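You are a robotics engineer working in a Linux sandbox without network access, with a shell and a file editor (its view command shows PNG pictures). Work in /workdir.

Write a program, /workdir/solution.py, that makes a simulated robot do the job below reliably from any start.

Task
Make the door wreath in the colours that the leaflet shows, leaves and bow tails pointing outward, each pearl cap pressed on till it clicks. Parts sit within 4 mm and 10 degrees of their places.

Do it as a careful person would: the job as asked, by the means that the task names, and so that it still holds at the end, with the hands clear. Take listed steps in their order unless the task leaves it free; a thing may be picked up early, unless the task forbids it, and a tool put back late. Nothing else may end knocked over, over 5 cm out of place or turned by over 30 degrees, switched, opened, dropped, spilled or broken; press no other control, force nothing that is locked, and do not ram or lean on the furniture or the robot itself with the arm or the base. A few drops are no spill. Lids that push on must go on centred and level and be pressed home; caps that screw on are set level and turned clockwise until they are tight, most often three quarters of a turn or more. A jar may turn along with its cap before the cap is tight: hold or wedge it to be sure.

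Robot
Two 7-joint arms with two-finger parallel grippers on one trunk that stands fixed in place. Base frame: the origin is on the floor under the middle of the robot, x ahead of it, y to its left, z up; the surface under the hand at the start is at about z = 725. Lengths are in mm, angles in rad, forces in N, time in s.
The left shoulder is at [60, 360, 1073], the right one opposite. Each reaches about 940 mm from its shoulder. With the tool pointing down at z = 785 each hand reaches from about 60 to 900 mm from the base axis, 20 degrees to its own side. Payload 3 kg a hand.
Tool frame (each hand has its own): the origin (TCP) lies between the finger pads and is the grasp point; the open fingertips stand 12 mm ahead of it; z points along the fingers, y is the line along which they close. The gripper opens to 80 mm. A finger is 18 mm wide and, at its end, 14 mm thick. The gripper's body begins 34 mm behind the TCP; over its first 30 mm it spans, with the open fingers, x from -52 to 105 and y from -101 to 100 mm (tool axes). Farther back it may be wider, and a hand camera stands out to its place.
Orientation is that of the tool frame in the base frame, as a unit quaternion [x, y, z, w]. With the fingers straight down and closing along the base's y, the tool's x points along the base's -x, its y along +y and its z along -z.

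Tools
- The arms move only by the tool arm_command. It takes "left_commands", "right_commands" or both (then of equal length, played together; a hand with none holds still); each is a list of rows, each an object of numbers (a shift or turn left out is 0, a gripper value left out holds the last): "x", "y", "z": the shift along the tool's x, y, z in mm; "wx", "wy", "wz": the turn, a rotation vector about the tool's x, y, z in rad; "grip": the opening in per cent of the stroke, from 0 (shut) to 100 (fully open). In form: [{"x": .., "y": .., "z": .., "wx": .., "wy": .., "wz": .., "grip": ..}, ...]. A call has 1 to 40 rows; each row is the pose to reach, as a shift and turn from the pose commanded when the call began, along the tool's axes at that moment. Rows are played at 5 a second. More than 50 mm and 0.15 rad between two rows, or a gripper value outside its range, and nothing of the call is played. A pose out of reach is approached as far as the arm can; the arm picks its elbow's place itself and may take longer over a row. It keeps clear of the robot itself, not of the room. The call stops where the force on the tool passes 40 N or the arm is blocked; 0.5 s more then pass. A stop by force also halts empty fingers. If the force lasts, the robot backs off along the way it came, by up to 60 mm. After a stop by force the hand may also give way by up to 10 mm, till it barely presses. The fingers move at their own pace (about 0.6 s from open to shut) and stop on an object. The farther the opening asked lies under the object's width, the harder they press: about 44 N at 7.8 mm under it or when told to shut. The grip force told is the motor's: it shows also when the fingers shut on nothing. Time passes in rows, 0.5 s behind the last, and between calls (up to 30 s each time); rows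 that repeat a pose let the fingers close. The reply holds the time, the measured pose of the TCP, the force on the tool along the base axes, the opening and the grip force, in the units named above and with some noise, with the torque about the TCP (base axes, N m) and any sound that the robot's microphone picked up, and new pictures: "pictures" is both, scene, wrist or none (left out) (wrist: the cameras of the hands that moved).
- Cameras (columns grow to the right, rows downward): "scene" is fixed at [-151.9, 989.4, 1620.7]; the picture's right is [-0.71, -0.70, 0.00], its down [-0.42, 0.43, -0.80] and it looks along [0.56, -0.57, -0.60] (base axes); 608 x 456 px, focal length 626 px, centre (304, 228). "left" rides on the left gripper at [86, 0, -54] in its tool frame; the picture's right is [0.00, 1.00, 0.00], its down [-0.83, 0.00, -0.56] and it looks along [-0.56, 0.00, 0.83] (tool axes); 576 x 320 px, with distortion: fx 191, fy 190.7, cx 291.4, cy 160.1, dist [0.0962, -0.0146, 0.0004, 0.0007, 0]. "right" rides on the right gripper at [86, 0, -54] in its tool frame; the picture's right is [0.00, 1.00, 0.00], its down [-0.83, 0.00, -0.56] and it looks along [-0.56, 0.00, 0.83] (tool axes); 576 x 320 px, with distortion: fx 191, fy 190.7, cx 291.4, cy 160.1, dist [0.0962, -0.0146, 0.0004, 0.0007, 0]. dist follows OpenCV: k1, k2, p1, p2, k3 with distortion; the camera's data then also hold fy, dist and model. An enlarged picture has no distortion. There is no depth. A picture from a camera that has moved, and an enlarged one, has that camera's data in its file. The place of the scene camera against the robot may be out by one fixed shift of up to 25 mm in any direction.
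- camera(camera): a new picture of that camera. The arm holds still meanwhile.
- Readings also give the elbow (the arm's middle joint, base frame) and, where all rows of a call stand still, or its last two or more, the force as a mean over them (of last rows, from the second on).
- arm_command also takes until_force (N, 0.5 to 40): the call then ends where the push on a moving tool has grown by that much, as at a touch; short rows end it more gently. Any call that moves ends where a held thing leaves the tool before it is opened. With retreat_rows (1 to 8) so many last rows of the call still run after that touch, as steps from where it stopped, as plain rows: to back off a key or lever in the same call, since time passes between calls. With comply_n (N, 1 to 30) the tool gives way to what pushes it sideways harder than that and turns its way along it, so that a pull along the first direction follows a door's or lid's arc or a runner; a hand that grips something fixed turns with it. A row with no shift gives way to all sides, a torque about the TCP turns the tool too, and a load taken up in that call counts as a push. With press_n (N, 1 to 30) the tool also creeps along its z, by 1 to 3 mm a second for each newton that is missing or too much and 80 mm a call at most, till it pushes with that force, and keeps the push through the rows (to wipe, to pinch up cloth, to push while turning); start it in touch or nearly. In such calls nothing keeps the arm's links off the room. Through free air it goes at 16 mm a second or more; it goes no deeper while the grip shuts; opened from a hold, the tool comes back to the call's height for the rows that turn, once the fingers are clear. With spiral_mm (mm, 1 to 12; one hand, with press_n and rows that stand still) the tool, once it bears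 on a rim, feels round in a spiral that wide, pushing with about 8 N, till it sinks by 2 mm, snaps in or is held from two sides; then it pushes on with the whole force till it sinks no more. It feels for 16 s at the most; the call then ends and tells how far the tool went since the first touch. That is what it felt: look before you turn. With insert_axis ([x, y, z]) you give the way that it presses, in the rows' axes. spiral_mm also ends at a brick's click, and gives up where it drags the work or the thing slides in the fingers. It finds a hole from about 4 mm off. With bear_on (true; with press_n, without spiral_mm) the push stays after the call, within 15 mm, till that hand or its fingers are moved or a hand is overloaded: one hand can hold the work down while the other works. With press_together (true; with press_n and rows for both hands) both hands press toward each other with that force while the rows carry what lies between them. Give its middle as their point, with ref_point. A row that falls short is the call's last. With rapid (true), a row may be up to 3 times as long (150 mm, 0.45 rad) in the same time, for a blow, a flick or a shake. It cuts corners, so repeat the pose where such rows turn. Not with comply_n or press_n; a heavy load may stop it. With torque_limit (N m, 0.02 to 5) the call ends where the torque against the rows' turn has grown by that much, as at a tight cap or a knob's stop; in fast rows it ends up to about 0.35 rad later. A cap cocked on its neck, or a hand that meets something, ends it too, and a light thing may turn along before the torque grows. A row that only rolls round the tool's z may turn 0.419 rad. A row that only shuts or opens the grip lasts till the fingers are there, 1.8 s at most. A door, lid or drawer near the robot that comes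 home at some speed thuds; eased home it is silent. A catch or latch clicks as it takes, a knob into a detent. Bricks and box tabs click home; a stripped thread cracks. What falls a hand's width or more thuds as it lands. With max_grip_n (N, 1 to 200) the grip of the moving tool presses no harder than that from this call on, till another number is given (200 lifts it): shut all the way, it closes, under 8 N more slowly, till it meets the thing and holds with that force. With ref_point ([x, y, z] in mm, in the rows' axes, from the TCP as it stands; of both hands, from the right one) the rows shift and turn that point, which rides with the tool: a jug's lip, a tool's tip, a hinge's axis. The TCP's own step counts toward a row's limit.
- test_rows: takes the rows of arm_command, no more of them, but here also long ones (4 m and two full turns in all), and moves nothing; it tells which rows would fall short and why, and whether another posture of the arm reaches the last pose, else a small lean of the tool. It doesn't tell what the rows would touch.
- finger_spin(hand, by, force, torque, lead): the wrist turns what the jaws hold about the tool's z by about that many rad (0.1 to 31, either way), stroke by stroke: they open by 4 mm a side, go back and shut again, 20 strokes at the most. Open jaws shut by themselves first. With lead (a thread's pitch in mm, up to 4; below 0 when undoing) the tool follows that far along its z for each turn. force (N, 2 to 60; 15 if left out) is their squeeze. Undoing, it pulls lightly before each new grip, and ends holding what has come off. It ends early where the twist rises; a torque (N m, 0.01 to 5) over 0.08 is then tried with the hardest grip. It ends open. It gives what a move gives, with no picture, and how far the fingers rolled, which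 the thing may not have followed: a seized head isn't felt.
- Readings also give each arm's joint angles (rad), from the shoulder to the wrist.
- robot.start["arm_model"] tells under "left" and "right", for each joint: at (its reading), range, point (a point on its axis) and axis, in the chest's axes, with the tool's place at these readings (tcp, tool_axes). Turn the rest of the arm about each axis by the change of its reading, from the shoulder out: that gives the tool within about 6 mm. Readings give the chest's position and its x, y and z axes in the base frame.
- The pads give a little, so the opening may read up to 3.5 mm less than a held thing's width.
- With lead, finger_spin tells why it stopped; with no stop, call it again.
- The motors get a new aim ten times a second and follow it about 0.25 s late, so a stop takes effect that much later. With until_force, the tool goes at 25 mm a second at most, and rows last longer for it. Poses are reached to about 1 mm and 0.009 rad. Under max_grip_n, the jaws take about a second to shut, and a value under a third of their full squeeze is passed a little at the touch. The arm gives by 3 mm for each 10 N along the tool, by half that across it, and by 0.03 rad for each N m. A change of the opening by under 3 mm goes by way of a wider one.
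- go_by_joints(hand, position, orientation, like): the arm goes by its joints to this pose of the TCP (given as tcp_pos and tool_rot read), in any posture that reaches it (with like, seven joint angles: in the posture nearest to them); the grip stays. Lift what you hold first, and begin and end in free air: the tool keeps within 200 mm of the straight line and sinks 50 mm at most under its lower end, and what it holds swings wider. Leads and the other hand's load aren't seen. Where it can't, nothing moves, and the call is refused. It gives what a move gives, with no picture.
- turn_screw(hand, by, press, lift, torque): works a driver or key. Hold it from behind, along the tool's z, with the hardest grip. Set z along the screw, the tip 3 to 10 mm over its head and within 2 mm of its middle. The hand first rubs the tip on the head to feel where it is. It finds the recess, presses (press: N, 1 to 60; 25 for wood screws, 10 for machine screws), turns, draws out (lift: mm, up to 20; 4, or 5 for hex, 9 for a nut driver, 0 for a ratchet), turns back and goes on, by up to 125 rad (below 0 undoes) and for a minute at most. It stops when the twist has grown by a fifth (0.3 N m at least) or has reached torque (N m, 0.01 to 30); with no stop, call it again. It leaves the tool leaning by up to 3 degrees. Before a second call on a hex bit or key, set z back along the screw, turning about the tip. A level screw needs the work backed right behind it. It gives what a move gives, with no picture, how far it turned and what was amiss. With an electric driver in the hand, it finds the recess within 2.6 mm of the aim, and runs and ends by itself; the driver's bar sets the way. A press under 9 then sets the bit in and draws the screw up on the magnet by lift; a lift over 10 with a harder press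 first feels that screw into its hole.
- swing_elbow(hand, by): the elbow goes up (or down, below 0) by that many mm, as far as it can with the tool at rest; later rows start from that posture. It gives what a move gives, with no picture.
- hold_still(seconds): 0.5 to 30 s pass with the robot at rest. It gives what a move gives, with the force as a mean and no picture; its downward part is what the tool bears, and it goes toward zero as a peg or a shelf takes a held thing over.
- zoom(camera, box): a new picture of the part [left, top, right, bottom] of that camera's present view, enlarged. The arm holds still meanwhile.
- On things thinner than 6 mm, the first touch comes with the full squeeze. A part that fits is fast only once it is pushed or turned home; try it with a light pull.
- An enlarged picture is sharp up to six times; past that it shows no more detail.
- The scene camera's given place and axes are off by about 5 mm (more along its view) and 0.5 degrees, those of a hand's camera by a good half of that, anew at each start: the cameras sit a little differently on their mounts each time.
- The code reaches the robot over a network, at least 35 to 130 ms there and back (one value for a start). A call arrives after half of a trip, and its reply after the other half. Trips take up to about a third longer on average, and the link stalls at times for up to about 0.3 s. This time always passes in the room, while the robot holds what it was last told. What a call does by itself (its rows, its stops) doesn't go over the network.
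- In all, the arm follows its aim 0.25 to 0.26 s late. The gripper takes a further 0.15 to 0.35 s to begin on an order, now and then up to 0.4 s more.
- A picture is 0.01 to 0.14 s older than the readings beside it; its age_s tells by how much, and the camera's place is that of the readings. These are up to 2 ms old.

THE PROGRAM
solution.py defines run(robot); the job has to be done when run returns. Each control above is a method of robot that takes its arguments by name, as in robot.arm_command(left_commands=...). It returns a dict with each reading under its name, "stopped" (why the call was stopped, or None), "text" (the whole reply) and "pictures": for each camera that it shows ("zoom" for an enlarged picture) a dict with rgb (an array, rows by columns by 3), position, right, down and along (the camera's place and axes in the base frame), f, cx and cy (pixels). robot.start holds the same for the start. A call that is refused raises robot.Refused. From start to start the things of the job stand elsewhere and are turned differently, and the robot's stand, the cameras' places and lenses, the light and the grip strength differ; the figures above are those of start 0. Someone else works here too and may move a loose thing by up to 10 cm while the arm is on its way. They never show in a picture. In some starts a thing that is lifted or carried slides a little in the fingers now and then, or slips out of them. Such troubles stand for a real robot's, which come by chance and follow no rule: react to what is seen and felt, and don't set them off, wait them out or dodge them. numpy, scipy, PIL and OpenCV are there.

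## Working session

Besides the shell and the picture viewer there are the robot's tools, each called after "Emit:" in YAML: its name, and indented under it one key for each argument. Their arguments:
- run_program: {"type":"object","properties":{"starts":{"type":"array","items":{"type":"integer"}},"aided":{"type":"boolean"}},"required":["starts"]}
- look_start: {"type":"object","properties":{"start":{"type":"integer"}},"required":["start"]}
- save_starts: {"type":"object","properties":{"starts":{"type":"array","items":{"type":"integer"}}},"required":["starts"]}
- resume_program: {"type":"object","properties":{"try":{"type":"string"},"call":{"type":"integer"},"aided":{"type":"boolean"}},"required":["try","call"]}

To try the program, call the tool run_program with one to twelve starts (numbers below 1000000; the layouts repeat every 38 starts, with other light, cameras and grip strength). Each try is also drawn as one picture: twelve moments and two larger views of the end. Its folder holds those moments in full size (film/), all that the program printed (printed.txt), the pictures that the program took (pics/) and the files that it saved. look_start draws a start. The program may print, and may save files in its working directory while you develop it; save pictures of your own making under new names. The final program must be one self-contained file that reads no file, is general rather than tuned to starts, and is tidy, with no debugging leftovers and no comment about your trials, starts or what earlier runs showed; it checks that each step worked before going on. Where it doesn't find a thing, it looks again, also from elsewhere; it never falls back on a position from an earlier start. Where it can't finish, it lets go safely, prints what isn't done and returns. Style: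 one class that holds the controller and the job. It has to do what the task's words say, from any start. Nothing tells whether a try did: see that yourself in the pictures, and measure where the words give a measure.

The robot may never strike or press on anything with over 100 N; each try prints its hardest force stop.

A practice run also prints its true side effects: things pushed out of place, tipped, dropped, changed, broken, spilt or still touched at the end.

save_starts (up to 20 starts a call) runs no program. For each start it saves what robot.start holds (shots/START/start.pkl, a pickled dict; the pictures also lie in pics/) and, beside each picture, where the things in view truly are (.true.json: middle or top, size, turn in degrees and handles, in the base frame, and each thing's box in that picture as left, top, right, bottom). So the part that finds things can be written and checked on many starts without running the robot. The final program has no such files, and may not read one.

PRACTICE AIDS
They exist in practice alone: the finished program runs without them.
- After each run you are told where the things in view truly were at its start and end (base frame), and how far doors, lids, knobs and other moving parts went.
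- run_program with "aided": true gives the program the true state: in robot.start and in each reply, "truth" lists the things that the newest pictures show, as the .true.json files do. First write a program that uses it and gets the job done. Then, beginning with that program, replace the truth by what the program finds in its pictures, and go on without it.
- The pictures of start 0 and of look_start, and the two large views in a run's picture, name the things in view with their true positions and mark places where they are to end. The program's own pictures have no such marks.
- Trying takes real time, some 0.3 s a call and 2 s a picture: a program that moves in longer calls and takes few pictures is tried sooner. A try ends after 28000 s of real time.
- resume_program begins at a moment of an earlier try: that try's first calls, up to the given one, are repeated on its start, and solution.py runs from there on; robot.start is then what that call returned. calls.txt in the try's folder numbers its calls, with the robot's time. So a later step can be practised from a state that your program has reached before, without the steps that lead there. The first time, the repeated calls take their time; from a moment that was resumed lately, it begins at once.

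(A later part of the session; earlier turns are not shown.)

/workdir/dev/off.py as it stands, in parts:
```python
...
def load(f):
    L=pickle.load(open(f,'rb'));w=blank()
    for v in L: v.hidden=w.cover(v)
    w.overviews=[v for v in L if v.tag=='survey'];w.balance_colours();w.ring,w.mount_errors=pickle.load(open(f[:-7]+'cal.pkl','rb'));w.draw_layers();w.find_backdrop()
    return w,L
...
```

View /workdir/runs/012_start22/film.png

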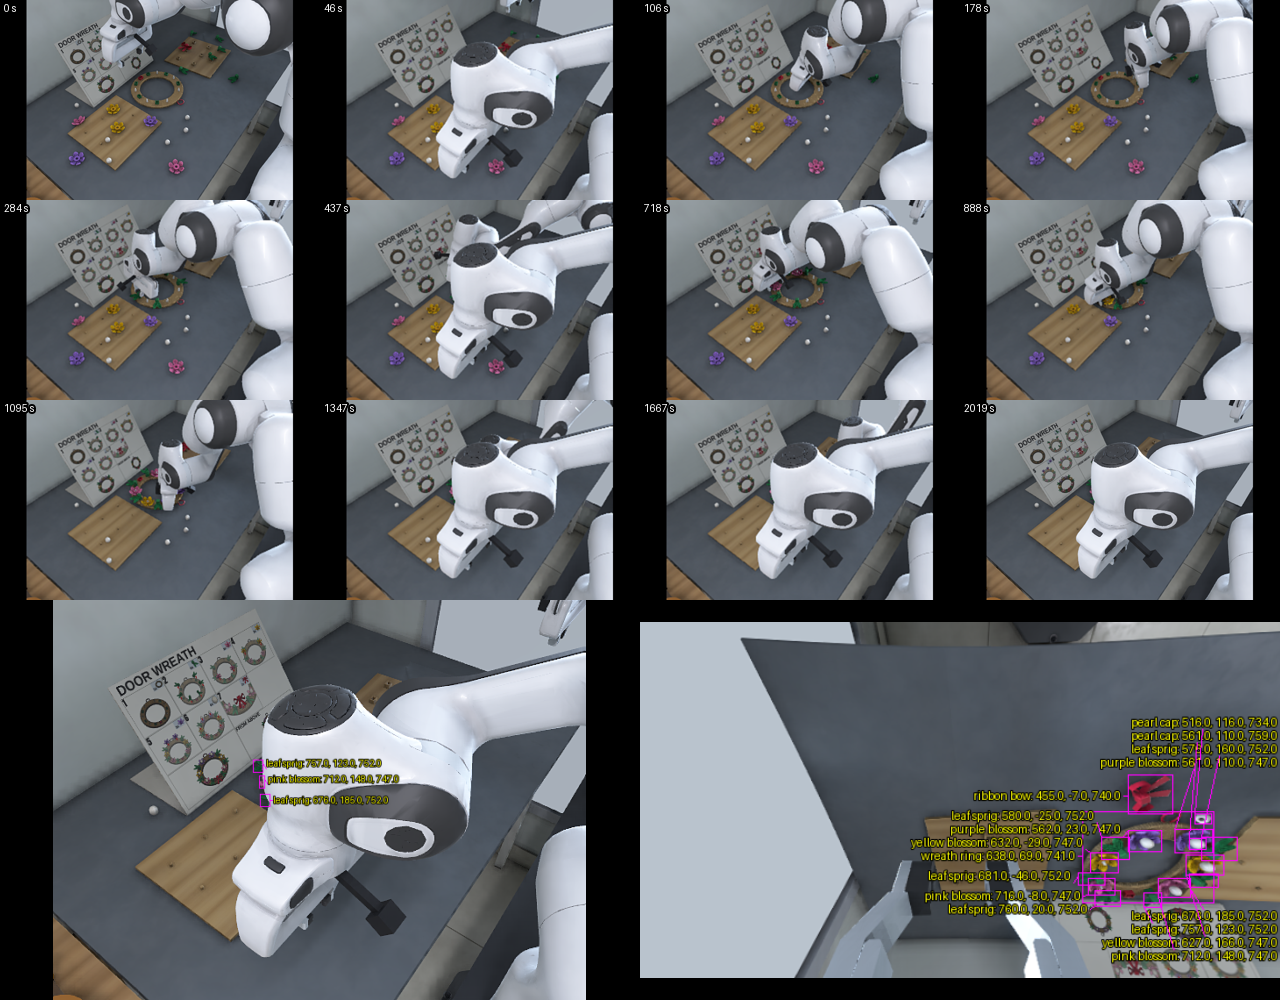

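```bash
cd /workdir && sed -e 's/stopped in row \([0-9]*\) ([a-z ]*): the force on the tool changed.*/STOP\1/' -e 's/; the commanded pose.*//' runs/012_start22/trace.txt | awk '/^PLAN #330/,/^-- #49/' | cut -c1-220
```

```text
PLAN #330 pink left to 2 cost 2.6 w 52 tilt 6/30 grasp [ 2.6 -1.5 19.2] y150 t150 target [721.7 141.3 738.8] y-160 t0
  #331 pick/set_opening l [807.6 418.2 805.5] F [ 0.4  0.4 -0.4] w 63.7 
  fit 48 pick q0.68 [-0.1  0.  -0.2  0.2  0.2 -0. ]  truth-fit [-0.1  0.9  0.1] y-173.0 t24
  fit 49 pick q0.69 [-0.  -0.  -0.3  0.1  0.  -0. ]  truth-fit [0.  0.9 0.4] y-173.0 t24
  #335 pick/slide l [788.5 414.3 750.4] F [-0.5 -0.4 -1. ] w 63.7 
  #336 pick/set_opening l [789.  414.1 751.8] F [0.9 0.7 1. ] w 33.9 stopped in row 3 (left hand): the held thing left the tool
  #337 let_go/set_opening l [789.  414.2 751.8] F [-0.8  0.   0.6] w 61.7 
  #338 withdraw/slide l [785.  410.5 796.8] F [-0.2 -0.1 -0.6] w 61.7 
TROUBLE #338 pink blossom the grip is 62 mm wide ['move_a_part', 'pick']
-- #338 pink blossom False clock 508 cpu 33
  fit 50 locate pink [357.2 341.  737. ] q0.86 [356.4 340.9 725.7] y45 t1 low 725.4  truth-fit [-0.6 -0.2 -0.1] y-165.0 t0
PLAN #344 pink right to -2 cost 0.1 w 52 tilt 1/0 grasp [-0.  0. 17.] y150 t180 target [718.  -15.  738.8] y37 t0
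  #345 pick/set_opening r [ 330.3 -340.3 1020.2] F [ 0.   0.  -0.6] w 63.3 
  fit 51 pick q0.82 [ 0.1 -0.1 -0.  -0.8 -1.1  0. ]  truth-fit [-0.5 -0.1 -0.1] y-165.0 t0
  fit 52 pick q0.80 [-0.5  0.1  0.5 -0.1 -0.5  0.3]  truth-fit [-0.   0.1 -0.6] y-165.0 t0
  #350 pick/slide r [356.1 340.7 742.9] F [ 0.7 -0.4  0.3] w 63.3 
  #351 pick/set_opening r [356.1 341.1 742.4] F [1.1 0.  0.7] w 51.8 
  #352 pick/slide r [356.9 340.1 788. ] F [-0.3  0.   0.2] w 51.8 
  #353 travel/swing r [349.2 322.4 858.3] F [0.3 0.5 0.1] w 51.8 
  #354 travel/swing r [718.1 -15.4 790.7] F [-0.1  1.2  0.2] w 51.8 
  fit 53 measure_held q0.87 [-0.1 -0.2 -0.  -0.7  1.2  0.3]  truth-fit [-0.3 -0.2 -0.1] y-173.0 t1
  fit 54 follow_ring q0.71 [ 0.6 -0.4  0.   0.   0.   0.4] 
  #359 insert/swing r [717.1 -15.  777.1] F [ 0.3  0.1 -0.2] w 51.8 
  #360 insert/slide r [718.3 -14.5 757.9] F [0.5 0.  0.4] w 51.8 
  #361 press/slide r [718.1 -14.6 756.9] F [0.2 0.5 0.3] w 51.8 
  #362 press/slide r [717.7 -14.9 756.4] F [0.1 0.2 0.7] w 51.8 
  #363 press/slide r [717.7 -14.9 756.4] F [0.  0.6 2.6] w 51.8 
  #364 press/slide r [717.7 -14.9 756.4] F [ 0.1 -0.8  3.1] w 51.8 
  #365 press/slide r [717.8 -15.  756.6] F [-1.   0.2  4.6] w 51.8 
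  #366 press/slide r [717.9 -14.9 756.6] F [-1.8  0.2  5.7] w 51.8 
  #367 press/slide r [718.  -14.8 756.6] F [-2.3 -1.4  5.9] w 51.8 
  #368 let_go/set_opening r [717.8 -14.9 756.7] F [-0.4  0.1 -0.5] w 61.6 
  #369 withdraw/slide r [716.6 -14.6 799.2] F [-0.1 -0.5  0. ] w 61.6 
  fit 55 confirm q0.90 [-0.2  0.4  0.7  1.5 -0.4 -0.5]  truth-fit [-0.4  0.5  0.1] y-173.0 t0
-- #371 pink blossom True clock 564 cpu 35
  fit 56 locate pink [786.9 414.5 739.8] q0.70 [778.7 417.9 732.6] y-139 t29 low 724.9  truth-fit [-0.3  0.4  1. ] y-172.0 t30
PLAN #379 pink left to 2 cost 7.1 w 52 tilt 3/30 grasp [ 3.9 -2.3 21.8] y150 t150 target [720.8 141.2 738.8] y-160 t0
  #380 pick/set_opening l [803.2 415.9 807.8] F [ 0.7 -0.1 -0.1] w 63.9 
  fit 57 pick q0.69 [ 0.2 -0.1  0.2  0.1 -0.1 -0.1]  truth-fit [-0.3  0.4  0.8] y-172.0 t30
  fit 58 pick q0.70 [ 0.1 -0.2 -0.4  0.1  0.2 -0.1]  truth-fit [0.1 0.4 1. ] y-172.0 t30
  #384 pick/slide l [785.5 418.5 754.4] F [ 0.5 -0.4 -0.6] w 63.9 
  #385 pick/set_opening l [785.4 418.6 754.5] F [-0.3 -0.2 -0.7] w 51.0 
  #386 pick/slide l [784.8 417.6 799.2] F [0.5 1.  0.5] w 51.0 
  #387 travel/swing l [778.7 419.4 828.9] F [-1.8  0.8  3.7] w 34.5 stopped (left hand): the held thing left the tool
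TROUBLE #387 pink blossom the left arm was stopped: stopped (left hand): the held thing left the tool
-- #387 pink blossom False clock 597 cpu 39
  #388 travel/swing l [785.6 417.6 800.1] F [ 0.2 -0.4  0.3] w 18.4 
-- #388 pink blossom False clock 598 cpu 39
STOCK #434 [657.1  64.1 725. ] y-91 t0 leaflet [800. 120. 725.] y1 t0 wall [ 500. -606.  725.] y-90 t0 [0, 1, 6, 1, 2, 2] [ 2.4  3.4 -1.6  0.2 -0.  -0. ] [ 2.1  0.3 -3.4  0.2 -0.   0.1]
  fit 60 locate pink [759.6 405.3 737. ] q0.81 [752.9 404.9 733.1] y-138 t2 low 732.7  truth-fit [0.4 0.4 0.6] y132.0 t0
PLAN #442 pink left to 2 cost 0.1 w 52 tilt 2/0 grasp [ 0. -0. 17.] y-30 t180 target [720.8 141.2 738.8] y-160 t0
  #443 pick/set_opening l [775.4 406.  805.4] F [ 0.2 -0.1 -0.2] w 63.7 
  fit 61 pick q0.79 [ 0.1  0.   0.2 -0.7 -1.1  0.1]  truth-fit [0.3 0.4 0.3] y132.0 t0
  fit 62 pick q0.92 [-0.4  0.4 -0.6 -0.1 -0.1 -0. ]  truth-fit [-0.3  0.5  1. ] y132.0 t0
  #448 pick/slide l [752.  404.7 750.6] F [0.8 0.5 0.9] w 63.7 
  #449 pick/set_opening l [752.  404.8 750.7] F [-0.3  0.5  0.3] w 50.6 
  #450 pick/slide l [752.2 404.2 794.8] F [-0.4 -0.2 -0.7] w 50.6 
  #451 travel/swing l [732.5 402.7 864.1] F [ 0.2 -0.1  0.1] w 50.6 
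  #452 travel/swing l [720.6 140.6 790.6] F [-0.1  0.4  0. ] w 50.4 
  fit 63 measure_held q0.93 [ 0.6 -0.2  0.7 -1.2  3.9  1.1]  truth-fit [ 0.8  0.6 -0.8] y110.0 t4
  fit 64 follow_ring q0.70 [ 0.5 -0.2 -0.  -0.  -0.   0.6] 
  #457 insert/swing l [720.6 141.4 778.3] F [ 0.3  0.2 -0.4] w 50.4 
  #458 insert/slide l [720.  141.3 766.6] F [-0.5  0.3 -0.1] w 50.4 STOP13
  #459 insert/slide l [720.  141.5 791.2] F [-0.1  0.3 -0.9] w 50.4 
  fit 65 measure_held q0.94 [ 0.  -0.1  0.1 -0.7  0.2  0.2]  truth-fit [ 1.1 -0.1 -0.4] y112.0 t3
  fit 66 follow_ring q0.66 [-0.   0.1 -0.  -0.  -0.   0.1] 
  #464 insert/swing l [720.1 141.1 778.7] F [-0.6 -0.3 -0.1] w 50.4 
  #465 insert/slide l [720.1 140.9 767.2] F [ 1.  -0.6  0.5] w 50.4 STOP11
  #466 insert/slide l [719.3 142.6 792.6] F [-0.7 -0.8 -0.5] w 50.4 
  fit 67 measure_held q0.95 [-0.1 -0.   0.1 -0.4 -0.3  0. ]  truth-fit [ 0.8 -0.   0.3] y112.0 t2
  fit 68 follow_ring q0.66 [-0.2  0.  -0.  -0.  -0.  -0. ] 
  #471 insert/swing l [721.6 141.6 779.6] F [-0.4 -0.7  1. ] w 50.4 
  #472 insert/slide l [720.7 141.5 768.2] F [-0.8  0.8  0. ] w 50.4 STOP11
  #473 insert/slide l [721.8 143.  792. ] F [-0.3  0.1 -0.4] w 50.4 
  fit 69 measure_held q0.94 [-0.1 -0.   0.1 -0.2 -0.  -0. ]  truth-fit [ 0.3 -0.4  0.1] y112.0 t2
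  fit 70 follow_ring q0.67 [ 0.1  0.3 -0.  -0.  -0.  -0.2] 
  #478 insert/swing l [718.6 141.4 779.1] F [-0.3  0.1  0.2] w 50.4 
  #479 insert/slide l [719.1 141.7 758.9] F [ 0.8  0.1 -0.6] w 50.4 
  #480 press/slide l [719.1 141.6 758.5] F [ 0.5 -0.1  0.6] w 50.4 
  #481 press/slide l [719.1 141.6 758.5] F [-0.3  1.2  2.4] w 50.4 
  #482 press/slide l [719.2 141.6 758.5] F [-0.5 -0.1  4.9] w 50.4 
  #483 press/slide l [719.2 141.6 758.5] F [0.4 0.1 2.5] w 50.4 
  #484 let_go/set_opening l [719.1 141.5 757.3] F [ 0.  -0.1  0.6] w 60.4 
  #485 withdraw/slide l [716.2 144.  801.4] F [0.4 0.1 0.9] w 60.4 
  fit 71 confirm q0.90 [0.2 0.1 0.8 1.9 0.7 0.8]  truth-fit [-0.7 -0.1  0. ] y111.0 t0
-- #487 pink blossom True clock 732 cpu 48
  fit 72 locate yellow [721.9 285.1 737. ] q0.89 [718.8 285.3 733.3] y64 t0 low 733.3  truth-fit [ 0.3 -0.5  0.3] y94.0 t0
PLAN #494 yellow left to 4 cost 0.1 w 52 tilt 0/0 grasp [ 0.  0. 17.] y90 t180 target [635.9 161.4 738.8] y72 t0
  #495 pick/set_opening l [738.4 283.  805.5] F [ 1.  -0.1 -0.9] w 63.3 
  fit 73 pick q0.90 [-0.1 -0.  -0.  -0.1  0.2 -0.1]  truth-fit [ 0.4 -0.4  0.3] y94.0 t0
  fit 74 pick q0.99 [-0.2 -0.1 -0.2 -0.1  0.1  0.1]  truth-fit [ 0.4 -0.3  0.5] y94.0 t0
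  #499 pick/slide l [718.7 285.1 749.6] F [-0.3 -0.4 -0.4] w 63.3 
  #500 pick/set_opening l [718.7 285.1 749.6] F [ 0.1 -0.7  0.6] w 50.3 
  #501 pick/slide l [719.1 285.3 795. ] F [-0.1  0.2 -0.4] w 50.3 
  #502 travel/swing l [699.6 287.  864.7] F [0.2 0.3 0.1] w 50.3 
  #503 travel/swing l [636.9 162.  790.5] F [ 0.3 -0.2  0.1] w 50.3 
  fit 75 measure_held q0.95 [-0.4 -0.  -0.2  0.7  0.6  0.2]  truth-fit [0.1 0.  0.2] y102.0 t1
  fit 76 follow_ring q0.74 [-2.4 -0.1 -0.   0.  -0.   0.7] 
  #508 insert/swing l [634.  163.6 777.1] F [-0.4  0.1 -0.2] w 50.3 
  #509 insert/slide l [634.7 163.6 764.9] F [ 0.5 -0.4 -0.2] w 50.3 STOP13
  #510 insert/slide l [633.9 163.3 789.8] F [-0.7 -0.1 -0.6] w 50.2 
  fit 77 measure_held q0.96 [-0.  -0.   0.   0.3  0.   0.1]  truth-fit [-0.2 -0.3  1.1] y103.0 t1
  fit 78 follow_ring q0.72 [-1.2 -0.1 -0.   0.  -0.   0.7] 
  #515 insert/swing l [633.3 164.5 776.9] F [ 0.3 -0.2 -0.5] w 50.2 
  #516 insert/slide l [633.4 164.3 764.4] F [ 1.7 -1.3  0.6] w 50.2 STOP13
  #517 insert/slide l [633.4 164.3 790.5] F [-0.1  0.8 -0.3] w 50.2 
  fit 79 measure_held q0.96 [ 0.   0.   0.   0.3 -0.1 -0. ]  truth-fit [-0.6 -0.4  0.4] y104.0 t1
  fit 80 follow_ring q0.74 [-0.9 -0.4 -0.   0.  -0.   0.3] 
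  #522 insert/swing l [633.7 165.7 776.7] F [ 0.3 -0.5 -0.8] w 50.2 
  #523 insert/slide l [633.3 165.3 763.9] F [ 1.  -0.7  0.8] w 50.2 STOP14
  #524 insert/slide l [633.8 165.8 790. ] F [0.1 0.  0.2] w 50.2 
  fit 81 measure_held q0.95 [-0.1  0.   0.   0.1  0.1  0. ]  truth-fit [-0.2  0.1  0.9] y104.0 t1
  fit 82 follow_ring q0.75 [-1.  -0.2 -0.   0.  -0.  -0. ] 
  #529 insert/swing l [630.5 166.3 776.6] F [0.3 0.2 0.4] w 50.2 
  #530 insert/slide l [631.5 165.6 770.1] F [ 1.3 -2.4  0. ] w 50.2 STOP8
  #531 insert/slide l [629.4 167.3 789.7] F [-0.3 -0.2 -0.3] w 50.2 
  fit 83 measure_held q0.97 [-0.   0.   0.   0.1 -0.2  0.1]  truth-fit [ 0.2 -0.3  0.1] y104.0 t1
  fit 84 follow_ring q0.70 [-0.7 -0.7 -0.   0.  -0.   0.2] 
  #536 insert/swing l [631.  165.7 776.9] F [ 0.4  0.1 -0.6] w 50.2 
  #537 insert/slide l [630.9 165.5 764.7] F [ 0.9 -0.8  0.9] w 50.2 STOP13
  #538 insert/slide l [630.1 166.5 790.4] F [-0.4 -1.1 -0.1] w 50.2 
  fit 85 measure_held q0.97 [-0.  0. -0. -0.  0.  0.]  truth-fit [-0.5 -0.5  0.4] y104.0 t1
  fit 86 follow_ring q0.73 [-0.2 -1.  -0.   0.  -0.   0.2] 
  #543 insert/swing l [629.1 168.8 777.3] F [-0.6  0.2  0.4] w 50.2 
  #544 insert/slide l [629.7 169.  772.6] F [ 0.2  0.1 -0.4] w 50.2 STOP6
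  #545 insert/slide l [628.6 168.5 790.1] F [ 0.4 -0.2 -0.2] w 50.2 
TROUBLE #545 yellow blossom it doesn't go in ['move_a_part', 'insert']
-- #545 yellow blossom False clock 812 cpu 52
  #546 travel/swing l [718.7 285.  794.9] F [0.3 0.2 0.3] w 50.2 
  #547 put_down/slide l [718.9 285.2 756.7] F [-0.5  0.9  0.5] w 50.2 
  #548 put_down/slide l [719.  285.2 749.3] F [-0.2  0.5  0.5] w 50.2 
  #549 let_go/set_opening l [719.  285.2 749.3] F [ 0.3 -0.4  0.7] w 60.3 
  #550 withdraw/slide l [719.  284.9 793.4] F [ 0.1  0.2 -0.1] w 60.3 
  fit 87 locate yellow [636.5 344.  737. ] q0.92 [635.8 345.2 733.7] y60 t0 low 733.7  truth-fit [ 0.3 -0.5 -0.1] y-90.0 t0
PLAN #556 yellow left to 4 cost 0.1 w 52 tilt 0/0 grasp [-0.  0. 17.] y150 t180 target [630.  167.  738.8] y14 t0
  #557 pick/set_opening l [653.2 344.1 805.5] F [ 0.2 -0.3 -0.3] w 63.5 
  fit 88 pick q0.89 [-0.   0.  -0.3  0.1 -0.1  0.1]  truth-fit [ 0.4 -0.5  0.2] y-90.0 t0
  fit 89 pick q0.95 [ 0.1 -0.  -0.2  0.1 -0.1  0.1]  truth-fit [ 0.3 -0.5  0.4] y-90.0 t0
  #561 pick/slide l [634.4 345.4 750.4] F [-0.1 -0.5  0. ] w 63.5 
  #562 pick/set_opening l [634.5 345.3 750.5] F [ 0.5  0.7 -0.7] w 50.5 
  #563 pick/slide l [635.1 345.7 795.1] F [ 0.4 -0.2 -0.4] w 50.5 
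  #564 travel/swing l [629.6 166.8 790.8] F [0.2 0.4 0. ] w 50.3 
  fit 90 measure_held q0.97 [-0.5 -0.1 -0.   0.5  1.3  0.1]  truth-fit [ 0.1 -0.6  0.7] y-135.0 t1
  fit 91 follow_ring q0.73 [ 0.2 -0.  -0.   0.  -0.  -0. ] 
  #569 insert/swing l [627.9 167.6 777.4] F [ 0.3  0.3 -0.3] w 50.3 
  #570 insert/slide l [628.6 166.9 765.7] F [ 1.  -1.   0.3] w 50.3 STOP13
  #571 insert/slide l [627.9 167.5 790.9] F [-0.1  0.7 -0.6] w 50.3 
  fit 92 measure_held q0.97 [-0.2 -0.   0.2  0.2  0.  -0. ]  truth-fit [-0.6 -0.1  0.9] y-136.0 t1
  fit 93 follow_ring q0.70 [-0.7  0.2 -0.   0.  -0.   0.2] 
  #576 insert/swing l [628.6 168.2 777.9] F [-0.5 -0.8 -0.4] w 50.3 
  #577 insert/slide l [628.5 167.6 764.9] F [-0.1 -0.1  0.9] w 50.3 STOP14
  #578 insert/slide l [627.  169.1 791.4] F [0.2 0.3 0.2] w 50.3 
  fit 94 measure_held q0.97 [-0.1 -0.   0.1  0.2 -0.1  0. ]  truth-fit [-0.9  0.2  0.6] y-135.0 t1
  fit 95 follow_ring q0.69 [-1.  -0.5 -0.   0.  -0.   0.1] 
  #583 insert/swing l [628.5 169.  777.9] F [ 0.  -0.9 -0.3] w 50.3 
  #584 insert/slide l [628.5 168.6 766.5] F [ 0.5 -0.7  0.7] w 50.3 STOP12
  #585 insert/slide l [628.1 169.7 790.5] F [ 0.9 -1.  -0.1] w 50.3 
  fit 96 measure_held q0.97 [-0.  0.  0.  0.  0. -0.]  truth-fit [-0.  -0.4  0.4] y-135.0 t1
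  fit 97 follow_ring q0.75 [-0.8 -0.3 -0.   0.  -0.   0.2] 
  #590 insert/swing l [625.  169.5 778. ] F [-0.2  0.6 -0.3] w 50.3 
  #591 insert/slide l [624.5 169.3 773.9] F [ 0.2 -0.7 -0.1] w 50.3 STOP6
  #592 insert/slide l [625.5 169.4 791.2] F [ 0.5  0.5 -0.2] w 50.3 
  fit 98 measure_held q0.97 [-0.1 -0.   0.1 -0.  -0.1  0. ]  truth-fit [-0.5 -0.   0.6] y-135.0 t1
  fit 99 follow_ring q0.72 [-0.2  0.  -0.   0.  -0.   0.1] 
  #597 insert/swing l [626.4 168.1 777.7] F [-0.6 -0.7  0. ] w 50.3 
  #598 insert/slide l [626.9 168.4 765.6] F [ 1.7 -2.3 -0.3] w 50.3 STOP14
  #599 insert/slide l [626.2 168.6 791.8] F [0.2 0.9 0.2] w 50.3 
  fit 100 measure_held q0.96 [ 0.  -0.   0.  -0.   0.1 -0. ]  truth-fit [-0.  -0.2  0.3] y-135.0 t1
  fit 101 follow_ring q0.74 [-0.4 -0.7 -0.   0.  -0.   0.2] 
  #604 insert/swing l [625.1 171.9 778.2] F [-0.7 -0.1 -1.2] w 50.3 
  #605 insert/slide l [625.  171.7 773.9] F [-1.   0.3  0.6] w 50.3 STOP5
  #606 insert/slide l [624.9 171.7 790.8] F [ 0.7 -0.3 -0.2] w 50.3 
TROUBLE #606 yellow blossom it doesn't go in ['move_a_part', 'insert']
-- #606 yellow blossom False clock 897 cpu 56
  #607 travel/swing l [635.  345.6 794.9] F [ 0.1 -0.1 -0.1] w 50.3 
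  #608 put_down/slide l [635.4 345.2 756.2] F [ 0.2 -0.2 -0.7] w 50.3 
  #609 put_down/slide l [635.3 344.7 750.4] F [-1.   0.1 -0.5] w 50.3 STOP9
  #610 let_go/set_opening l [635.3 344.7 750.4] F [-0.1 -0.1  0.2] w 60.3 
  #611 withdraw/slide l [635.4 344.2 795.4] F [-0.1 -0.2 -0.8] w 60.3 
  fit 102 locate yellow [719.4 284.7 741.1] q0.88 [718.7 284.9 732.9] y64 t0 low 732.8  truth-fit [ 0.3 -0.2  0.7] y94.0 t0
PLAN #617 yellow left to 4 cost 0.1 w 52 tilt 0/0 grasp [-0.  0. 17.] y150 t180 target [627.3 169.6 738.8] y75 t0
  #618 pick/set_opening l [736.1 283.2 809.4] F [ 0.4  0.  -0.1] w 63.2 
  fit 103 pick q0.88 [ 0.  -0.1  0.2  0.1 -0.2 -0. ]  truth-fit [ 0.3 -0.1  0.6] y94.0 t0
  fit 104 pick q0.91 [-0.  -0.1  0.   0.1 -0.2  0.3]  truth-fit [ 0.2 -0.   0.5] y94.0 t0
  #622 pick/slide l [719.2 284.8 750.3] F [-0.1 -0.2  0.4] w 63.2 
  #623 pick/set_opening l [719.3 284.8 750.2] F [ 0.2  0.7 -0.1] w 50.3 
  #624 pick/slide l [718.5 285.9 795.8] F [ 0.5 -0.8 -0.7] w 50.3 
  #625 travel/swing l [698.4 288.4 865.3] F [ 0.  -0.2  0.6] w 50.3 
  #626 travel/swing l [627.2 169.4 790.7] F [ 0.   0.4 -0.3] w 50.2 
  fit 105 measure_held q0.96 [-0.6 -0.1 -0.5  0.1  0.5 -0.1]  truth-fit [-0.6 -0.2  0.2] y105.0 t0
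  fit 106 follow_ring q0.70 [ 2.9 -0.7  0.   0.  -0.  -1.1] 
  #631 insert/swing l [628.  166.5 777.4] F [ 0.3  0.6 -0.2] w 50.2 
  #632 insert/slide l [629.  167.2 757.5] F [-0.9  0.7 -0.2] w 50.2 
  #633 press/slide l [628.9 167.1 756.2] F [0.4 0.6 0.3] w 50.2 
  #634 press/slide l [628.9 167.1 756.2] F [ 0.8 -0.2 -0.4] w 50.2 
  #635 press/slide l [628.2 166.8 755.7] F [1.8 1.9 0.6] w 50.2 
< truncated lines 197-475 >
...0.1  0.  -0.   0.   0. ]  truth-fit [-0.4  0.3  0. ] y38.0 t129
  fit 184 pick q1.00 [ 0.   0.2  0.1 -0.2  0.3  0. ]  truth-fit [-0.4  0.2 -0.2] y38.0 t129
  #1042 pick/slide r [503.5 112.5 749.8] F [-1.  -0.2 -0.9] w 28.5 
  #1043 pick/set_opening r [504.4 113.8 756.9] F [-1.1 -1.  13.5] w 0.1 
  #1044 let_go/set_opening r [504.4 113.7 757. ] F [-0.3 -1.  -0.3] w 26.1 
  #1045 withdraw/slide r [498.7 106.7 794.1] F [0.  0.  0.1] w 26.1 
TROUBLE #1045 white pearl the grip is 26 mm wide ['move_a_part', 'pick']
-- #1045 white pearl False clock 1588 cpu 99
PLAN #1045 white NONE
TROUBLE #1045 white pearl no hand can take it ['move_a_part']
-- #1045 white pearl False clock 1588 cpu 100
  fit 185 locate white [509.1 119.1 741.6] q0.87 [516.  119.1 729.3] y1 t41 low 724.5  truth-fit [-0.3  2.9 -1.9] y14.0 t130
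PLAN #1052 white NONE
TROUBLE #1052 white pearl no hand can take it ['move_a_part']
-- #1052 white pearl False clock 1604 cpu 101
PLAN #1052 white NONE
TROUBLE #1052 white pearl no hand can take it ['move_a_part']
-- #1052 white pearl False clock 1604 cpu 102
PLAN #1052 white NONE
TROUBLE #1052 white pearl no hand can take it ['move_a_part']
-- #1052 white pearl False clock 1604 cpu 103
PLAN #1052 white NONE
TROUBLE #1052 white pearl no hand can take it ['move_a_part']
-- #1052 white pearl False clock 1604 cpu 103
PLAN #1052 white NONE
TROUBLE #1052 white pearl no hand can take it ['move_a_part']
-- #1052 white pearl False clock 1604 cpu 104
PLAN #1052 white NONE
TROUBLE #1052 white pearl no hand can take it ['move_a_part']
-- #1052 white pearl False clock 1604 cpu 105
PLAN #1052 white NONE
TROUBLE #1052 white pearl no hand can take it ['move_a_part']
-- #1052 white pearl False clock 1604 cpu 106
PLAN #1052 white NONE
TROUBLE #1052 white pearl no hand can take it ['move_a_part']
-- #1052 white pearl False clock 1604 cpu 106
PLAN #1052 white NONE
TROUBLE #1052 white pearl no hand can take it ['move_a_part']
-- #1052 white pearl False clock 1604 cpu 107
PLAN #1052 white NONE
TROUBLE #1052 white pearl no hand can take it ['move_a_part']
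-- #1052 white pearl False clock 1604 cpu 108
PLAN #1052 white NONE
TROUBLE #1052 white pearl no hand can take it ['move_a_part']
-- #1052 white pearl False clock 1604 cpu 109
PLAN #1052 white NONE
TROUBLE #1052 white pearl no hand can take it ['move_a_part']
-- #1052 white pearl False clock 1604 cpu 109
PLAN #1052 white NONE
TROUBLE #1052 white pearl no hand can take it ['move_a_part']
-- #1052 white pearl False clock 1604 cpu 110
PLAN #1052 white NONE
TROUBLE #1052 white pearl no hand can take it ['move_a_part']
-- #1052 white pearl False clock 1604 cpu 111
  fit 186 locate red [ 734.9 -265.2  737. ] q0.58 [ 726.  -284.   745.5] y-13 t0 low 733.5  truth-fit [ 0.2  0.1 -0.3] y167.0 t0
PLAN #1059 red right to RELAY cost 4.3 w 16 tilt 0/0 grasp [-0.   0.  16.8] y180 t180 target [463.  -21.2 737. ] y30 t0
  #1060 pick/set_opening r [ 719.7 -258.8  805.4] F [-0.6 -0.3 -0.8] w 27.9 
  fit 187 pick q0.63 [ 0.1  0.1 -0.   0.1  0.   0.1]  truth-fit [ 0.1  0.1 -0.3] y167.0 t0
  fit 188 pick q0.91 [ 0.3  0.1 -0.3  0.1 -0.1  0. ]  truth-fit [-0.2  0.1  0. ] y167.0 t0
  #1064 pick/slide r [ 726.9 -284.2  762.9] F [ 0.6  0.2 -0.2] w 27.9 
  #1065 pick/set_opening r [ 726.9 -284.2  763. ] F [-0.5  0.7  1. ] w 15.3 
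  #1066 pick/slide r [ 726.6 -284.1  808. ] F [-0.7  0.5  0. ] w 15.3 
  #1067 travel/swing r [463.6 -21.5 798.9] F [0.4 0.  0.1] w 15.2 
  #1068 put_down/slide r [464.  -21.7 760. ] F [-0.2  0.3 -0.7] w 15.2 
  #1069 put_down/slide r [463.8 -22.5 755.2] F [-0.8  0.1 -0.1] w 15.2 STOP7
  #1070 let_go/set_opening r [463.8 -22.5 755.2] F [ 0.1  0.1 -0.6] w 25.2 
  #1071 withdraw/slide r [463.6 -22.  800.3] F [-0.4  0.5 -0.6] w 25.2 
-- #1071 red bow True clock 1653 cpu 115
  fit 189 locate red [460.2 -17.6 742.8] q0.82 [463.1 -22.5 737.5] y30 t1 low 725.4  truth-fit [ 0.1  0.4 -0.5] y-150.0 t0
PLAN #1077 red left to RELAY cost 4.3 w 16 tilt 1/0 grasp [-0.   0.  16.8] y180 t180 target [463.  -21.2 737. ] y30 t0
  #1078 pick/set_opening l [ 330.1  480.2 1020. ] F [ 0.  -0.4 -0.3] w 27.3 
  fit 190 pick q0.84 [-0.2 -0.  -0.4 -0.   0.1 -0. ]  truth-fit [ 0.2  0.4 -0.1] y-150.0 t0
  fit 191 pick q1.00 [-0.4 -0.2  0.3 -0.1  0.1 -0. ]  truth-fit [ 0.5  0.8 -0.4] y-150.0 t0
  #1083 pick/slide l [462.6 -22.6 753.8] F [0.9 0.3 0.2] w 27.3 
  #1084 pick/set_opening l [462.6 -22.6 753.8] F [-0.4  0.5  0.1] w 15.3 
  #1085 pick/slide l [462.4 -22.9 799.1] F [-0.2  0.6  0.5] w 15.3 
  #1086 travel/swing l [463.  -21.1 799.7] F [0.7 0.9 0.9] w 15.3 
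  #1087 put_down/slide l [462.9 -21.6 759.6] F [ 0.2 -0.3  0.1] w 15.3 
  #1088 put_down/slide l [463.2 -21.4 753.6] F [-0.3  0.4  0.9] w 15.3 
  #1089 let_go/set_opening l [463.2 -21.4 753.6] F [-0.6  0.2 -0.1] w 25.2 
  #1090 withdraw/slide l [462.7 -21.4 798. ] F [-0.5  0.1 -0.2] w 25.2 
-- #1090 red bow True clock 1691 cpu 121
  fit 192 locate red [460.4 -16.  741.9] q0.85 [463.4 -21.3 737. ] y30 t1 low 724.9  truth-fit [-0.1  0.2  0.1] y-150.0 t0
PLAN #1096 red left to RELAY cost 4.3 w 16 tilt 1/0 grasp [ 0.  -0.  16.8] y-0 t180 target [463.  -21.2 737. ] y30 t0
  #1097 pick/set_opening l [476.6 -20.1 810.1] F [ 0.  -0.3  1.1] w 28.2 
  fit 193 pick q0.87 [-0.   0.1  0.1  0.  -0.1  0. ]  truth-fit [-0.   0.2 -0.1] y-150.0 t0
  fit 194 pick q1.00 [-0.   0.1  0.   0.  -0.1  0. ]  truth-fit [ 0.1  0.1 -0.1] y-150.0 t0
  #1101 pick/slide l [463.4 -21.3 753.8] F [-0.3  0.3  0.8] w 28.2 
  #1102 pick/set_opening l [463.4 -21.3 753.8] F [-0.5 -0.3  0.1] w 15.0 
  #1103 pick/slide l [463.4 -21.3 798.6] F [ 0.7 -0.8 -1. ] w 15.0 
  #1104 travel/swing l [463.4 -21.2 798.6] F [-0.2  0.6  0.3] w 15.0 
  #1105 put_down/slide l [462.6 -21.2 760.7] F [ 0.  -0.2  0.5] w 15.0 
  #1106 put_down/slide l [463.5 -22.2 753.9] F [0.4 0.8 0.7] w 15.0 STOP8
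  #1107 let_go/set_opening l [463.5 -22.2 753.9] F [-1.  -0.1 -0.3] w 25.0 
  #1108 withdraw/slide l [462.9 -22.1 798.5] F [ 0.8 -1.   0.4] w 25.0 
-- #1108 red bow True clock 1726 cpu 127
  fit 195 locate red [460.5 -17.  742.2] q0.85 [463.3 -22.2 736.9] y30 t1 low 724.9  truth-fit [-0.2  0.1  0. ] y-150.0 t0
PLAN #1114 red left to RELAY cost 4.3 w 16 tilt 1/0 grasp [ 0.  -0.  16.8] y-0 t180 target [463.  -21.2 737. ] y30 t0
  #1115 pick/set_opening l [444.4 -21.5 810.2] F [ 0.5 -1.1  0.3] w 28.3 
  fit 196 pick q0.87 [ 0.1  0.1 -0.   0.   0.1  0.1]  truth-fit [-0.1 -0.1  0. ] y-150.0 t0
  fit 197 pick q1.00 [0.1 0.1 0.1 0.  0.  0. ]  truth-fit [-0.1 -0.2 -0.1] y-150.0 t0
  #1119 pick/slide l [463.  -21.5 754.7] F [ 0.2 -0.8 -0.2] w 28.3 
  #1120 pick/set_opening l [463.  -21.5 754.7] F [-0.1  0.2 -0.8] w 15.2 
  #1121 pick/slide l [462.8 -21.8 798.8] F [-0.1 -1.   0.8] w 15.2 
  #1122 travel/swing l [462.7 -21.5 798.8] F [0.9 0.4 0. ] w 15.2 
  #1123 put_down/slide l [463.2 -20.5 760.1] F [-0.8  0.3  0.3] w 15.2 
  #1124 put_down/slide l [462.7 -21.3 754.7] F [ 0.  -0.7  0.7] w 15.2 STOP7
  #1125 let_go/set_opening l [462.7 -21.2 754.7] F [ 0.7  0.1 -0.2] w 25.2 
  #1126 withdraw/slide l [461.6 -21.1 798.8] F [ 0.3 -0.1  0.3] w 25.2 
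-- #1126 red bow True clock 1763 cpu 132
  fit 198 locate red [459.6 -16.2 741.9] q0.86 [462.2 -21.2 737.3] y30 t1 low 725.2  truth-fit [-0.   0.1 -0.3] y-150.0 t0
PLAN #1132 red left to RELAY cost 4.3 w 16 tilt 1/0 grasp [-0.   0.  16.8] y180 t180 target [463.  -21.2 737. ] y30 t0
  #1133 pick/set_opening l [443.5 -20.4 810.1] F [-0.3 -0.4 -1.2] w 28.3 
  fit 199 pick q0.88 [-0.  -0.1  0.  -0.   0.  -0. ]  truth-fit [-0.1  0.2 -0.4] y-150.0 t0
  fit 200 pick q1.00 [-0.2 -0.2  0.3 -0.   0.2 -0. ]  truth-fit [-0.   0.5 -0.6] y-150.0 t0
  #1137 pick/slide l [462.3 -20.7 754.4] F [-0.3 -0.3  0. ] w 28.3 
  #1138 pick/set_opening l [462.3 -20.7 754.4] F [ 0.6 -0.7  0.5] w 15.3 
  #1139 pick/slide l [461.6 -22.2 799.7] F [ 0.4  0.8 -0.3] w 15.3 
  #1140 travel/swing l [462.8 -21.1 798.3] F [-0.2  0.3  0.7] w 15.3 
  #1141 put_down/slide l [462.6 -20.7 760.3] F [ 0.4 -0.9  0.1] w 15.3 
  #1142 put_down/slide l [463.1 -21.  754.4] F [-0.9 -0.3  0.3] w 15.3 STOP8
  #1143 let_go/set_opening l [463.1 -20.9 754.3] F [-0.2 -0.3  0.3] w 25.1 
  #1144 withdraw/slide l [461.9 -20.  799.1] F [-0.8 -0.3 -0.1] w 25.1 
-- #1144 red bow True clock 1796 cpu 138
  fit 201 locate red [459.8 -16.  742.3] q0.86 [463.5 -21.6 737.4] y30 t1 low 725.4  truth-fit [-0.3  0.4 -0.4] y-150.0 t0
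PLAN #1150 red right to RELAY cost 4.3 w 16 tilt 1/0 grasp [-0.   0.  16.8] y180 t180 target [463.  -21.2 737. ] y30 t0
  #1151 pick/set_opening r [ 329.9 -340.2 1020.4] F [-0.5 -0.6 -0.1] w 28.0 
  fit 202 pick q0.87 [-0.1  0.1 -0.3  0.2  0.  -0.1]  truth-fit [-0.2  0.4 -0.1] y-150.0 t0
  fit 203 pick q0.97 [-0.6  0.   0.6  0.   0.2  0.1]  truth-fit [ 0.3  0.7 -0.7] y-150.0 t0
  #1156 pick/slide r [464.2 -22.1 754.9] F [0.1 0.7 0.1] w 28.0 
  #1157 pick/set_opening r [464.2 -22.1 754.9] F [-0.3 -0.6 -0.3] w 15.1 
  #1158 pick/slide r [464.3 -22.3 800. ] F [-0.1  0.1 -1. ] w 15.1 
  #1159 travel/swing r [462.6 -21.6 798.8] F [-0.5 -0.7 -0.6] w 15.1 
  #1160 put_down/slide r [462.7 -21.1 759.7] F [-0.2  0.1 -0.4] w 15.1 
  #1161 put_down/slide r [463.2 -21.4 754.8] F [0.  0.1 0.6] w 15.1 STOP7
  #1162 let_go/set_opening r [463.  -21.2 754.8] F [-0.3 -0.3 -0.1] w 25.2 
  #1163 withdraw/slide r [463.9 -21.5 799.5] F [-1.3  0.1  0.1] w 25.2 
-- #1163 red bow True clock 1836 cpu 144
  fit 204 locate red [459.6 -16.6 742. ] q0.83 [462.2 -21.1 737.3] y30 t1 low 725.2  truth-fit [-0.  -0.1 -0.3] y-150.0 t0
PLAN #1169 red left to RELAY cost 4.3 w 16 tilt 1/0 grasp [ 0.  -0.  16.8] y-0 t180 target [463.  -21.2 737. ] y30 t0
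  #1170 pick/set_opening l [ 330.   480.  1020.3] F [ 0.  -0.5  0.5] w 28.0 
  fit 205 pick q0.85 [-0.   0.1  0.1 -0.  -0.   0.1]  truth-fit [ 0.1 -0.1 -0.4] y-150.0 t0
  fit 206 pick q0.99 [-0.1  0.1 -0.1 -0.   0.   0.1]  truth-fit [ 0.3 -0.2 -0.3] y-150.0 t0
  #1175 pick/slide l [461.2 -20.9 754.4] F [ 0.2  0.2 -0.8] w 28.0 
  #1176 pick/set_opening l [461.2 -20.9 754.3] F [-0.9  0.5  0.1] w 15.1 
  #1177 pick/slide l [461.5 -20.1 799.1] F [-0.1 -0.5 -0.7] w 15.1 
  #1178 travel/swing l [463.  -21.3 799.3] F [ 0.  -0.1  0.4] w 15.1 
  #1179 put_down/slide l [462.4 -21.5 760. ] F [-0.3  0.5 -0.5] w 15.1 
  #1180 put_down/slide l [462.8 -21.2 753.8] F [ 1.2 -0.3 -0.7] w 15.1 STOP9
  #1181 let_go/set_opening l [462.8 -21.2 753.8] F [-0.1 -0.3  0.5] w 25.2 
  #1182 withdraw/slide l [462.4 -22.1 799. ] F [-0.2 -0.1 -0.6] w 25.2 
-- #1182 red bow True clock 1874 cpu 150
  fit 207 locate red [460.3 -15.7 741.8] q0.86 [463.  -21.5 737.1] y30 t1 low 725.0  truth-fit [ 0.2  0.4 -0.2] y-150.0 t0
PLAN #1188 red left to RELAY cost 4.3 w 16 tilt 1/0 grasp [-0.   0.  16.8] y180 t180 target [463.  -21.2 737. ] y30 t0
  #1189 pick/set_opening l [444.4 -20.6 809.9] F [ 0.   0.1 -0.5] w 28.1 
  fit 208 pick q0.88 [-0.  -0.1  0.  -0.1  0.1 -0. ]  truth-fit [ 0.2  0.5 -0.1] y-150.0 t0
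  fit 209 pick q1.00 [-0.3 -0.1  0.4 -0.   0.2 -0. ]  truth-fit [ 0.4  0.7 -0.5] y-150.0 t0
  #1193 pick/slide l [463.6 -21.5 753.7] F [-0.2 -0.2 -0.5] w 28.1 
  #1194 pick/set_opening l [463.6 -21.5 753.8] F [ 0.7  0.4 -0.4] w 15.0 
  #1195 pick/slide l [463.5 -21.7 798.8] F [ 0.  -0.1  0.7] w 15.0 
  #1196 travel/swing l [463.4 -21.6 798.8] F [ 0.1 -0.9 -0.8] w 15.0 
  #1197 put_down/slide l [463.  -21.  760.8] F [ 0.4  0.2 -0.1] w 15.0 
  #1198 put_down/slide l [463.4 -21.8 753.9] F [0.  0.  0.7] w 15.0 STOP8
  #1199 let_go/set_opening l [463.3 -21.8 753.8] F [-0.1  1.7 -0.1] w 25.4 
  #1200 withdraw/slide l [462.6 -21.1 798.7] F [-1.2 -0.1  0.9] w 25.4 
-- #1200 red bow True clock 1907 cpu 156
  fit 210 locate red [459.9 -16.9 742.3] q0.85 [463.  -22.1 737.3] y30 t1 low 725.3  truth-fit [ 0.1 -0.  -0.3] y-150.0 t0
PLAN #1206 red left to RELAY cost 4.3 w 16 tilt 1/0 grasp [-0.   0.  16.8] y180 t180 target [463.  -21.2 737. ] y30 t0
  #1207 pick/set_opening l [476.  -20.4 810.8] F [-0.3  1.1  0.3] w 28.2 
  fit 211 pick q0.87 [-0.   0.   0.1 -0.   0.1 -0. ]  truth-fit [ 0.2 -0.1 -0.4] y-150.0 t0
  fit 212 pick q1.00 [-0.3 -0.   0.4 -0.   0.2 -0.1]  truth-fit [ 0.4  0.1 -0.7] y-150.0 t0
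  #1211 pick/slide l [462.4 -22.2 753.6] F [0.1 1.2 0.6] w 28.2 
  #1212 pick/set_opening l [462.3 -22.2 753.6] F [-0.1  0.6  0. ] w 15.1 
  #1213 pick/slide l [463.8 -22.2 799.2] F [-0.2  0.2 -0.3] w 15.1 
  #1214 travel/swing l [463.2 -21.5 799.4] F [-0.1 -0.1  0.8] w 15.1 
  #1215 put_down/slide l [462.8 -21.3 760. ] F [-0.3 -0.3  0.1] w 15.1 
  #1216 put_down/slide l [463.1 -21.2 753.4] F [ 0.8 -0.4 -0.7] w 15.1 STOP8
  #1217 let_go/set_opening l [463.  -21.2 753.4] F [-0.3 -0.5  0.4] w 25.5 
  #1218 withdraw/slide l [463.  -21.1 797.3] F [0.3 0.4 0.2] w 25.5 
-- #1218 red bow True clock 1946 cpu 162
  fit 213 locate red [460.6 -15.7 742.2] q0.86 [464.1 -20.8 737.2] y30 t1 low 725.2  truth-fit [ 0.  -0.3 -0.2] y-150.0 t0
PLAN #1224 red left to RELAY cost 4.3 w 16 tilt 1/0 grasp [ 0.  -0.  16.8] y-0 t180 target [463.  -21.2 737. ] y30 t0
  #1225 pick/set_opening l [476.6 -19.6 810.8] F [-0.2 -0.4  0.7] w 28.0 
  fit 214 pick q0.88 [-0.   0.1  0.1  0.  -0.1  0.1]  truth-fit [ 0.1 -0.4 -0.3] y-150.0 t0
  fit 215 pick q0.99 [-0.2  0.1 -0.1  0.  -0.   0.1]  truth-fit [ 0.3 -0.4 -0.2] y-150.0 t0
  #1229 pick/slide l [463.8 -21.1 753.6] F [-0.3 -0.3  0.2] w 28.0 
  #1230 pick/set_opening l [463.8 -21.1 753.7] F [-0.5  1.2  0.8] w 15.4 
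  #1231 pick/slide l [463.9 -21.1 799.6] F [ 0.4 -0.3 -0.5] w 15.4 
  #1232 travel/swing l [463.3 -21.4 799.3] F [ 0. -1.  0.] w 15.4 
  #1233 put_down/slide l [463.3 -22.1 760.6] F [ 0.9  0.2 -0.2] w 15.4 
  #1234 put_down/slide l [463.3 -21.3 753.8] F [0.  0.9 1.1] w 15.4 STOP9
  #1235 let_go/set_opening l [463.3 -21.3 753.8] F [-0.3 -1.1  0.5] w 25.2 
  #1236 withdraw/slide l [462.8 -21.7 798.4] F [-0.9  0.2  0.1] w 25.2 
-- #1236 red bow True clock 1982 cpu 168
  fit 216 locate red [460.6 -15.9 742.6] q0.86 [463.1 -21.4 736.8] y30 t1 low 724.7  truth-fit [0.1 0.3 0.2] y-150.0 t0
PLAN #1242 red left to RELAY cost 4.3 w 16 tilt 1/0 grasp [-0.   0.  16.8] y180 t180 target [463.  -21.2 737. ] y30 t0
  #1243 pick/set_opening l [444.4 -20.3 811. ] F [ 0.3  0.3 -0.2] w 28.1 
  fit 217 pick q0.86 [ 0.  -0.1  0.1  0.1  0.   0. ]  truth-fit [0.  0.4 0.1] y-150.0 t0
  fit 218 pick q1.00 [-0.3 -0.2  0.5 -0.   0.2 -0. ]  truth-fit [ 0.2  0.7 -0.4] y-150.0 t0
  #1247 pick/slide l [462.9 -21.6 753.3] F [0.2 0.  0.3] w 28.1 
  #1248 pick/set_opening l [462.8 -21.6 753.3] F [-0.5  0.   0.1] w 15.2 
  #1249 pick/slide l [463.5 -21.  798.8] F [-0.1 -0.1  0.4] w 15.2 
  #1250 travel/swing l [463.1 -20.8 798.6] F [-0.6  0.1  0. ] w 15.2 
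  #1251 put_down/slide l [462.7 -21.2 760.5] F [-0.1  0.7  0.5] w 15.2 
  #1252 put_down/slide l [462.9 -21.1 753.5] F [0.4 0.  0. ] w 15.2 
  #1253 let_go/set_opening l [462.9 -21.1 753.4] F [ 0.1  0.3 -0.3] w 25.1 
  #1254 withdraw/slide l [463.1 -20.9 797.5] F [-0.3  0.   0.3] w 25.1 
-- #1254 red bow True clock 2015 cpu 173
-- #1256 clearing the hands True clock 2019 cpu 174
```

```bash
cd /workdir && cat dev/lay.py | head -30; grep -n "^ *34[0-4]\b" runs/012_start13/calls.txt | cut -c1-400; head -3 runs/012_start13/calls.txt | cut -c1-300; python - <<'E'
import json
t=json.load(open('shots/22/pics/000_scene.true.json')) if __import__('os').path.exists('shots/22/pics/000_scene.true.json') else None
import glob;print(glob.glob('shots/22/*'),glob.glob('shots/22/pics/*'))
if t:
    for x in (t if isinstance(t,list) else t['things']): 
        if not any(k in x['name'] for k in('leaf sprig','pearl','blossom')): print(x)
E
```

```text
import json,numpy as np,glob
def things(s):
    out={}
    for c in('scene','left','right'):
        for t in json.load(open(f'shots/{s}/pics/000_{c}.true.json'))['things']: out[(t['name'],tuple(t['centre']))]=t
    return list(out.values())
if __name__=='__main__':
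  for s in range(38):
    T=things(s);r=[t for t in T if t['name']=='wreath ring'][0];a=np.radians(r['yaw']-90)
    c=np.array(r['centre'][:2])+13.5*np.array([np.cos(a),np.sin(a)])
    F=np.array([c+100*np.array([np.cos(a+k*2*np.pi/14),np.sin(a+k*2*np.pi/14)]) for k in range(-6,7)])
    dl=np.hypot(*(F-[60,360]).T);dr=np.hypot(*(F-[60,-360]).T)
    far=[f"{t['name'][:3]}{min(np.hypot(t['centre'][0]-60,abs(t['centre'][1])-360),999):.0f}" for t in T if t is not r and np.hypot(t['centre'][0]-60,abs(t['centre'][1])-360)>790]
    odd=[f"{t['name'][:3]}/{t['tilt']}" for t in T if not(t['tilt']==0 or t['name'][0]=='l' and 20<t['tilt']<26)]
    print(s,len(T),c.round(),r['yaw'],'pegL',dl[::2].max().round(),'sockR',np.sort(dr[1::2])[-3:].round(),'bowR',dr[6].round(),'sockL',dl[1::2].max().round(),' '.join(far),'|',' '.join(odd))
340:340 527.8 s zoom
341:341 529.9 s arm_command
342:342 531.0 s go_by_joints
343:343 533.9 s go_by_joints
344:344 535.1 s go_by_joints
1 2.2 s go_by_joints
2 4.4 s go_by_joints
3 5.4 s hold_still
['shots/22/start.pkl', 'shots/22/pics'] ['shots/22/pics/000_scene.png', 'shots/22/pics/000_left.json', 'shots/22/pics/000_left.png', 'shots/22/pics/000_scene.json', 'shots/22/pics/000_scene.true.json', 'shots/22/pics/000_right.true.json', 'shots/22/pics/000_right.png', 'shots/22/pics/000_left.true.json', 'shots/22/pics/000_right.json']
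{'name': 'wreath ring', 'centre': [643.0, 66.0, 741.0], 'size': [241.0, 268.0, 32.0], 'yaw': 89.0, 'tilt': 0, 'foot_top_z': [725.0, 756.0], 'box': [238, 161, 360, 248]}
{'name': 'ribbon bow', 'centre': [730.0, -268.0, 748.0], 'size': [62.0, 59.0, 30.0], 'yaw': 167.0, 'tilt': 0, 'foot_top_z': [733.0, 763.0], 'box': [346, 96, 377, 118]}
```

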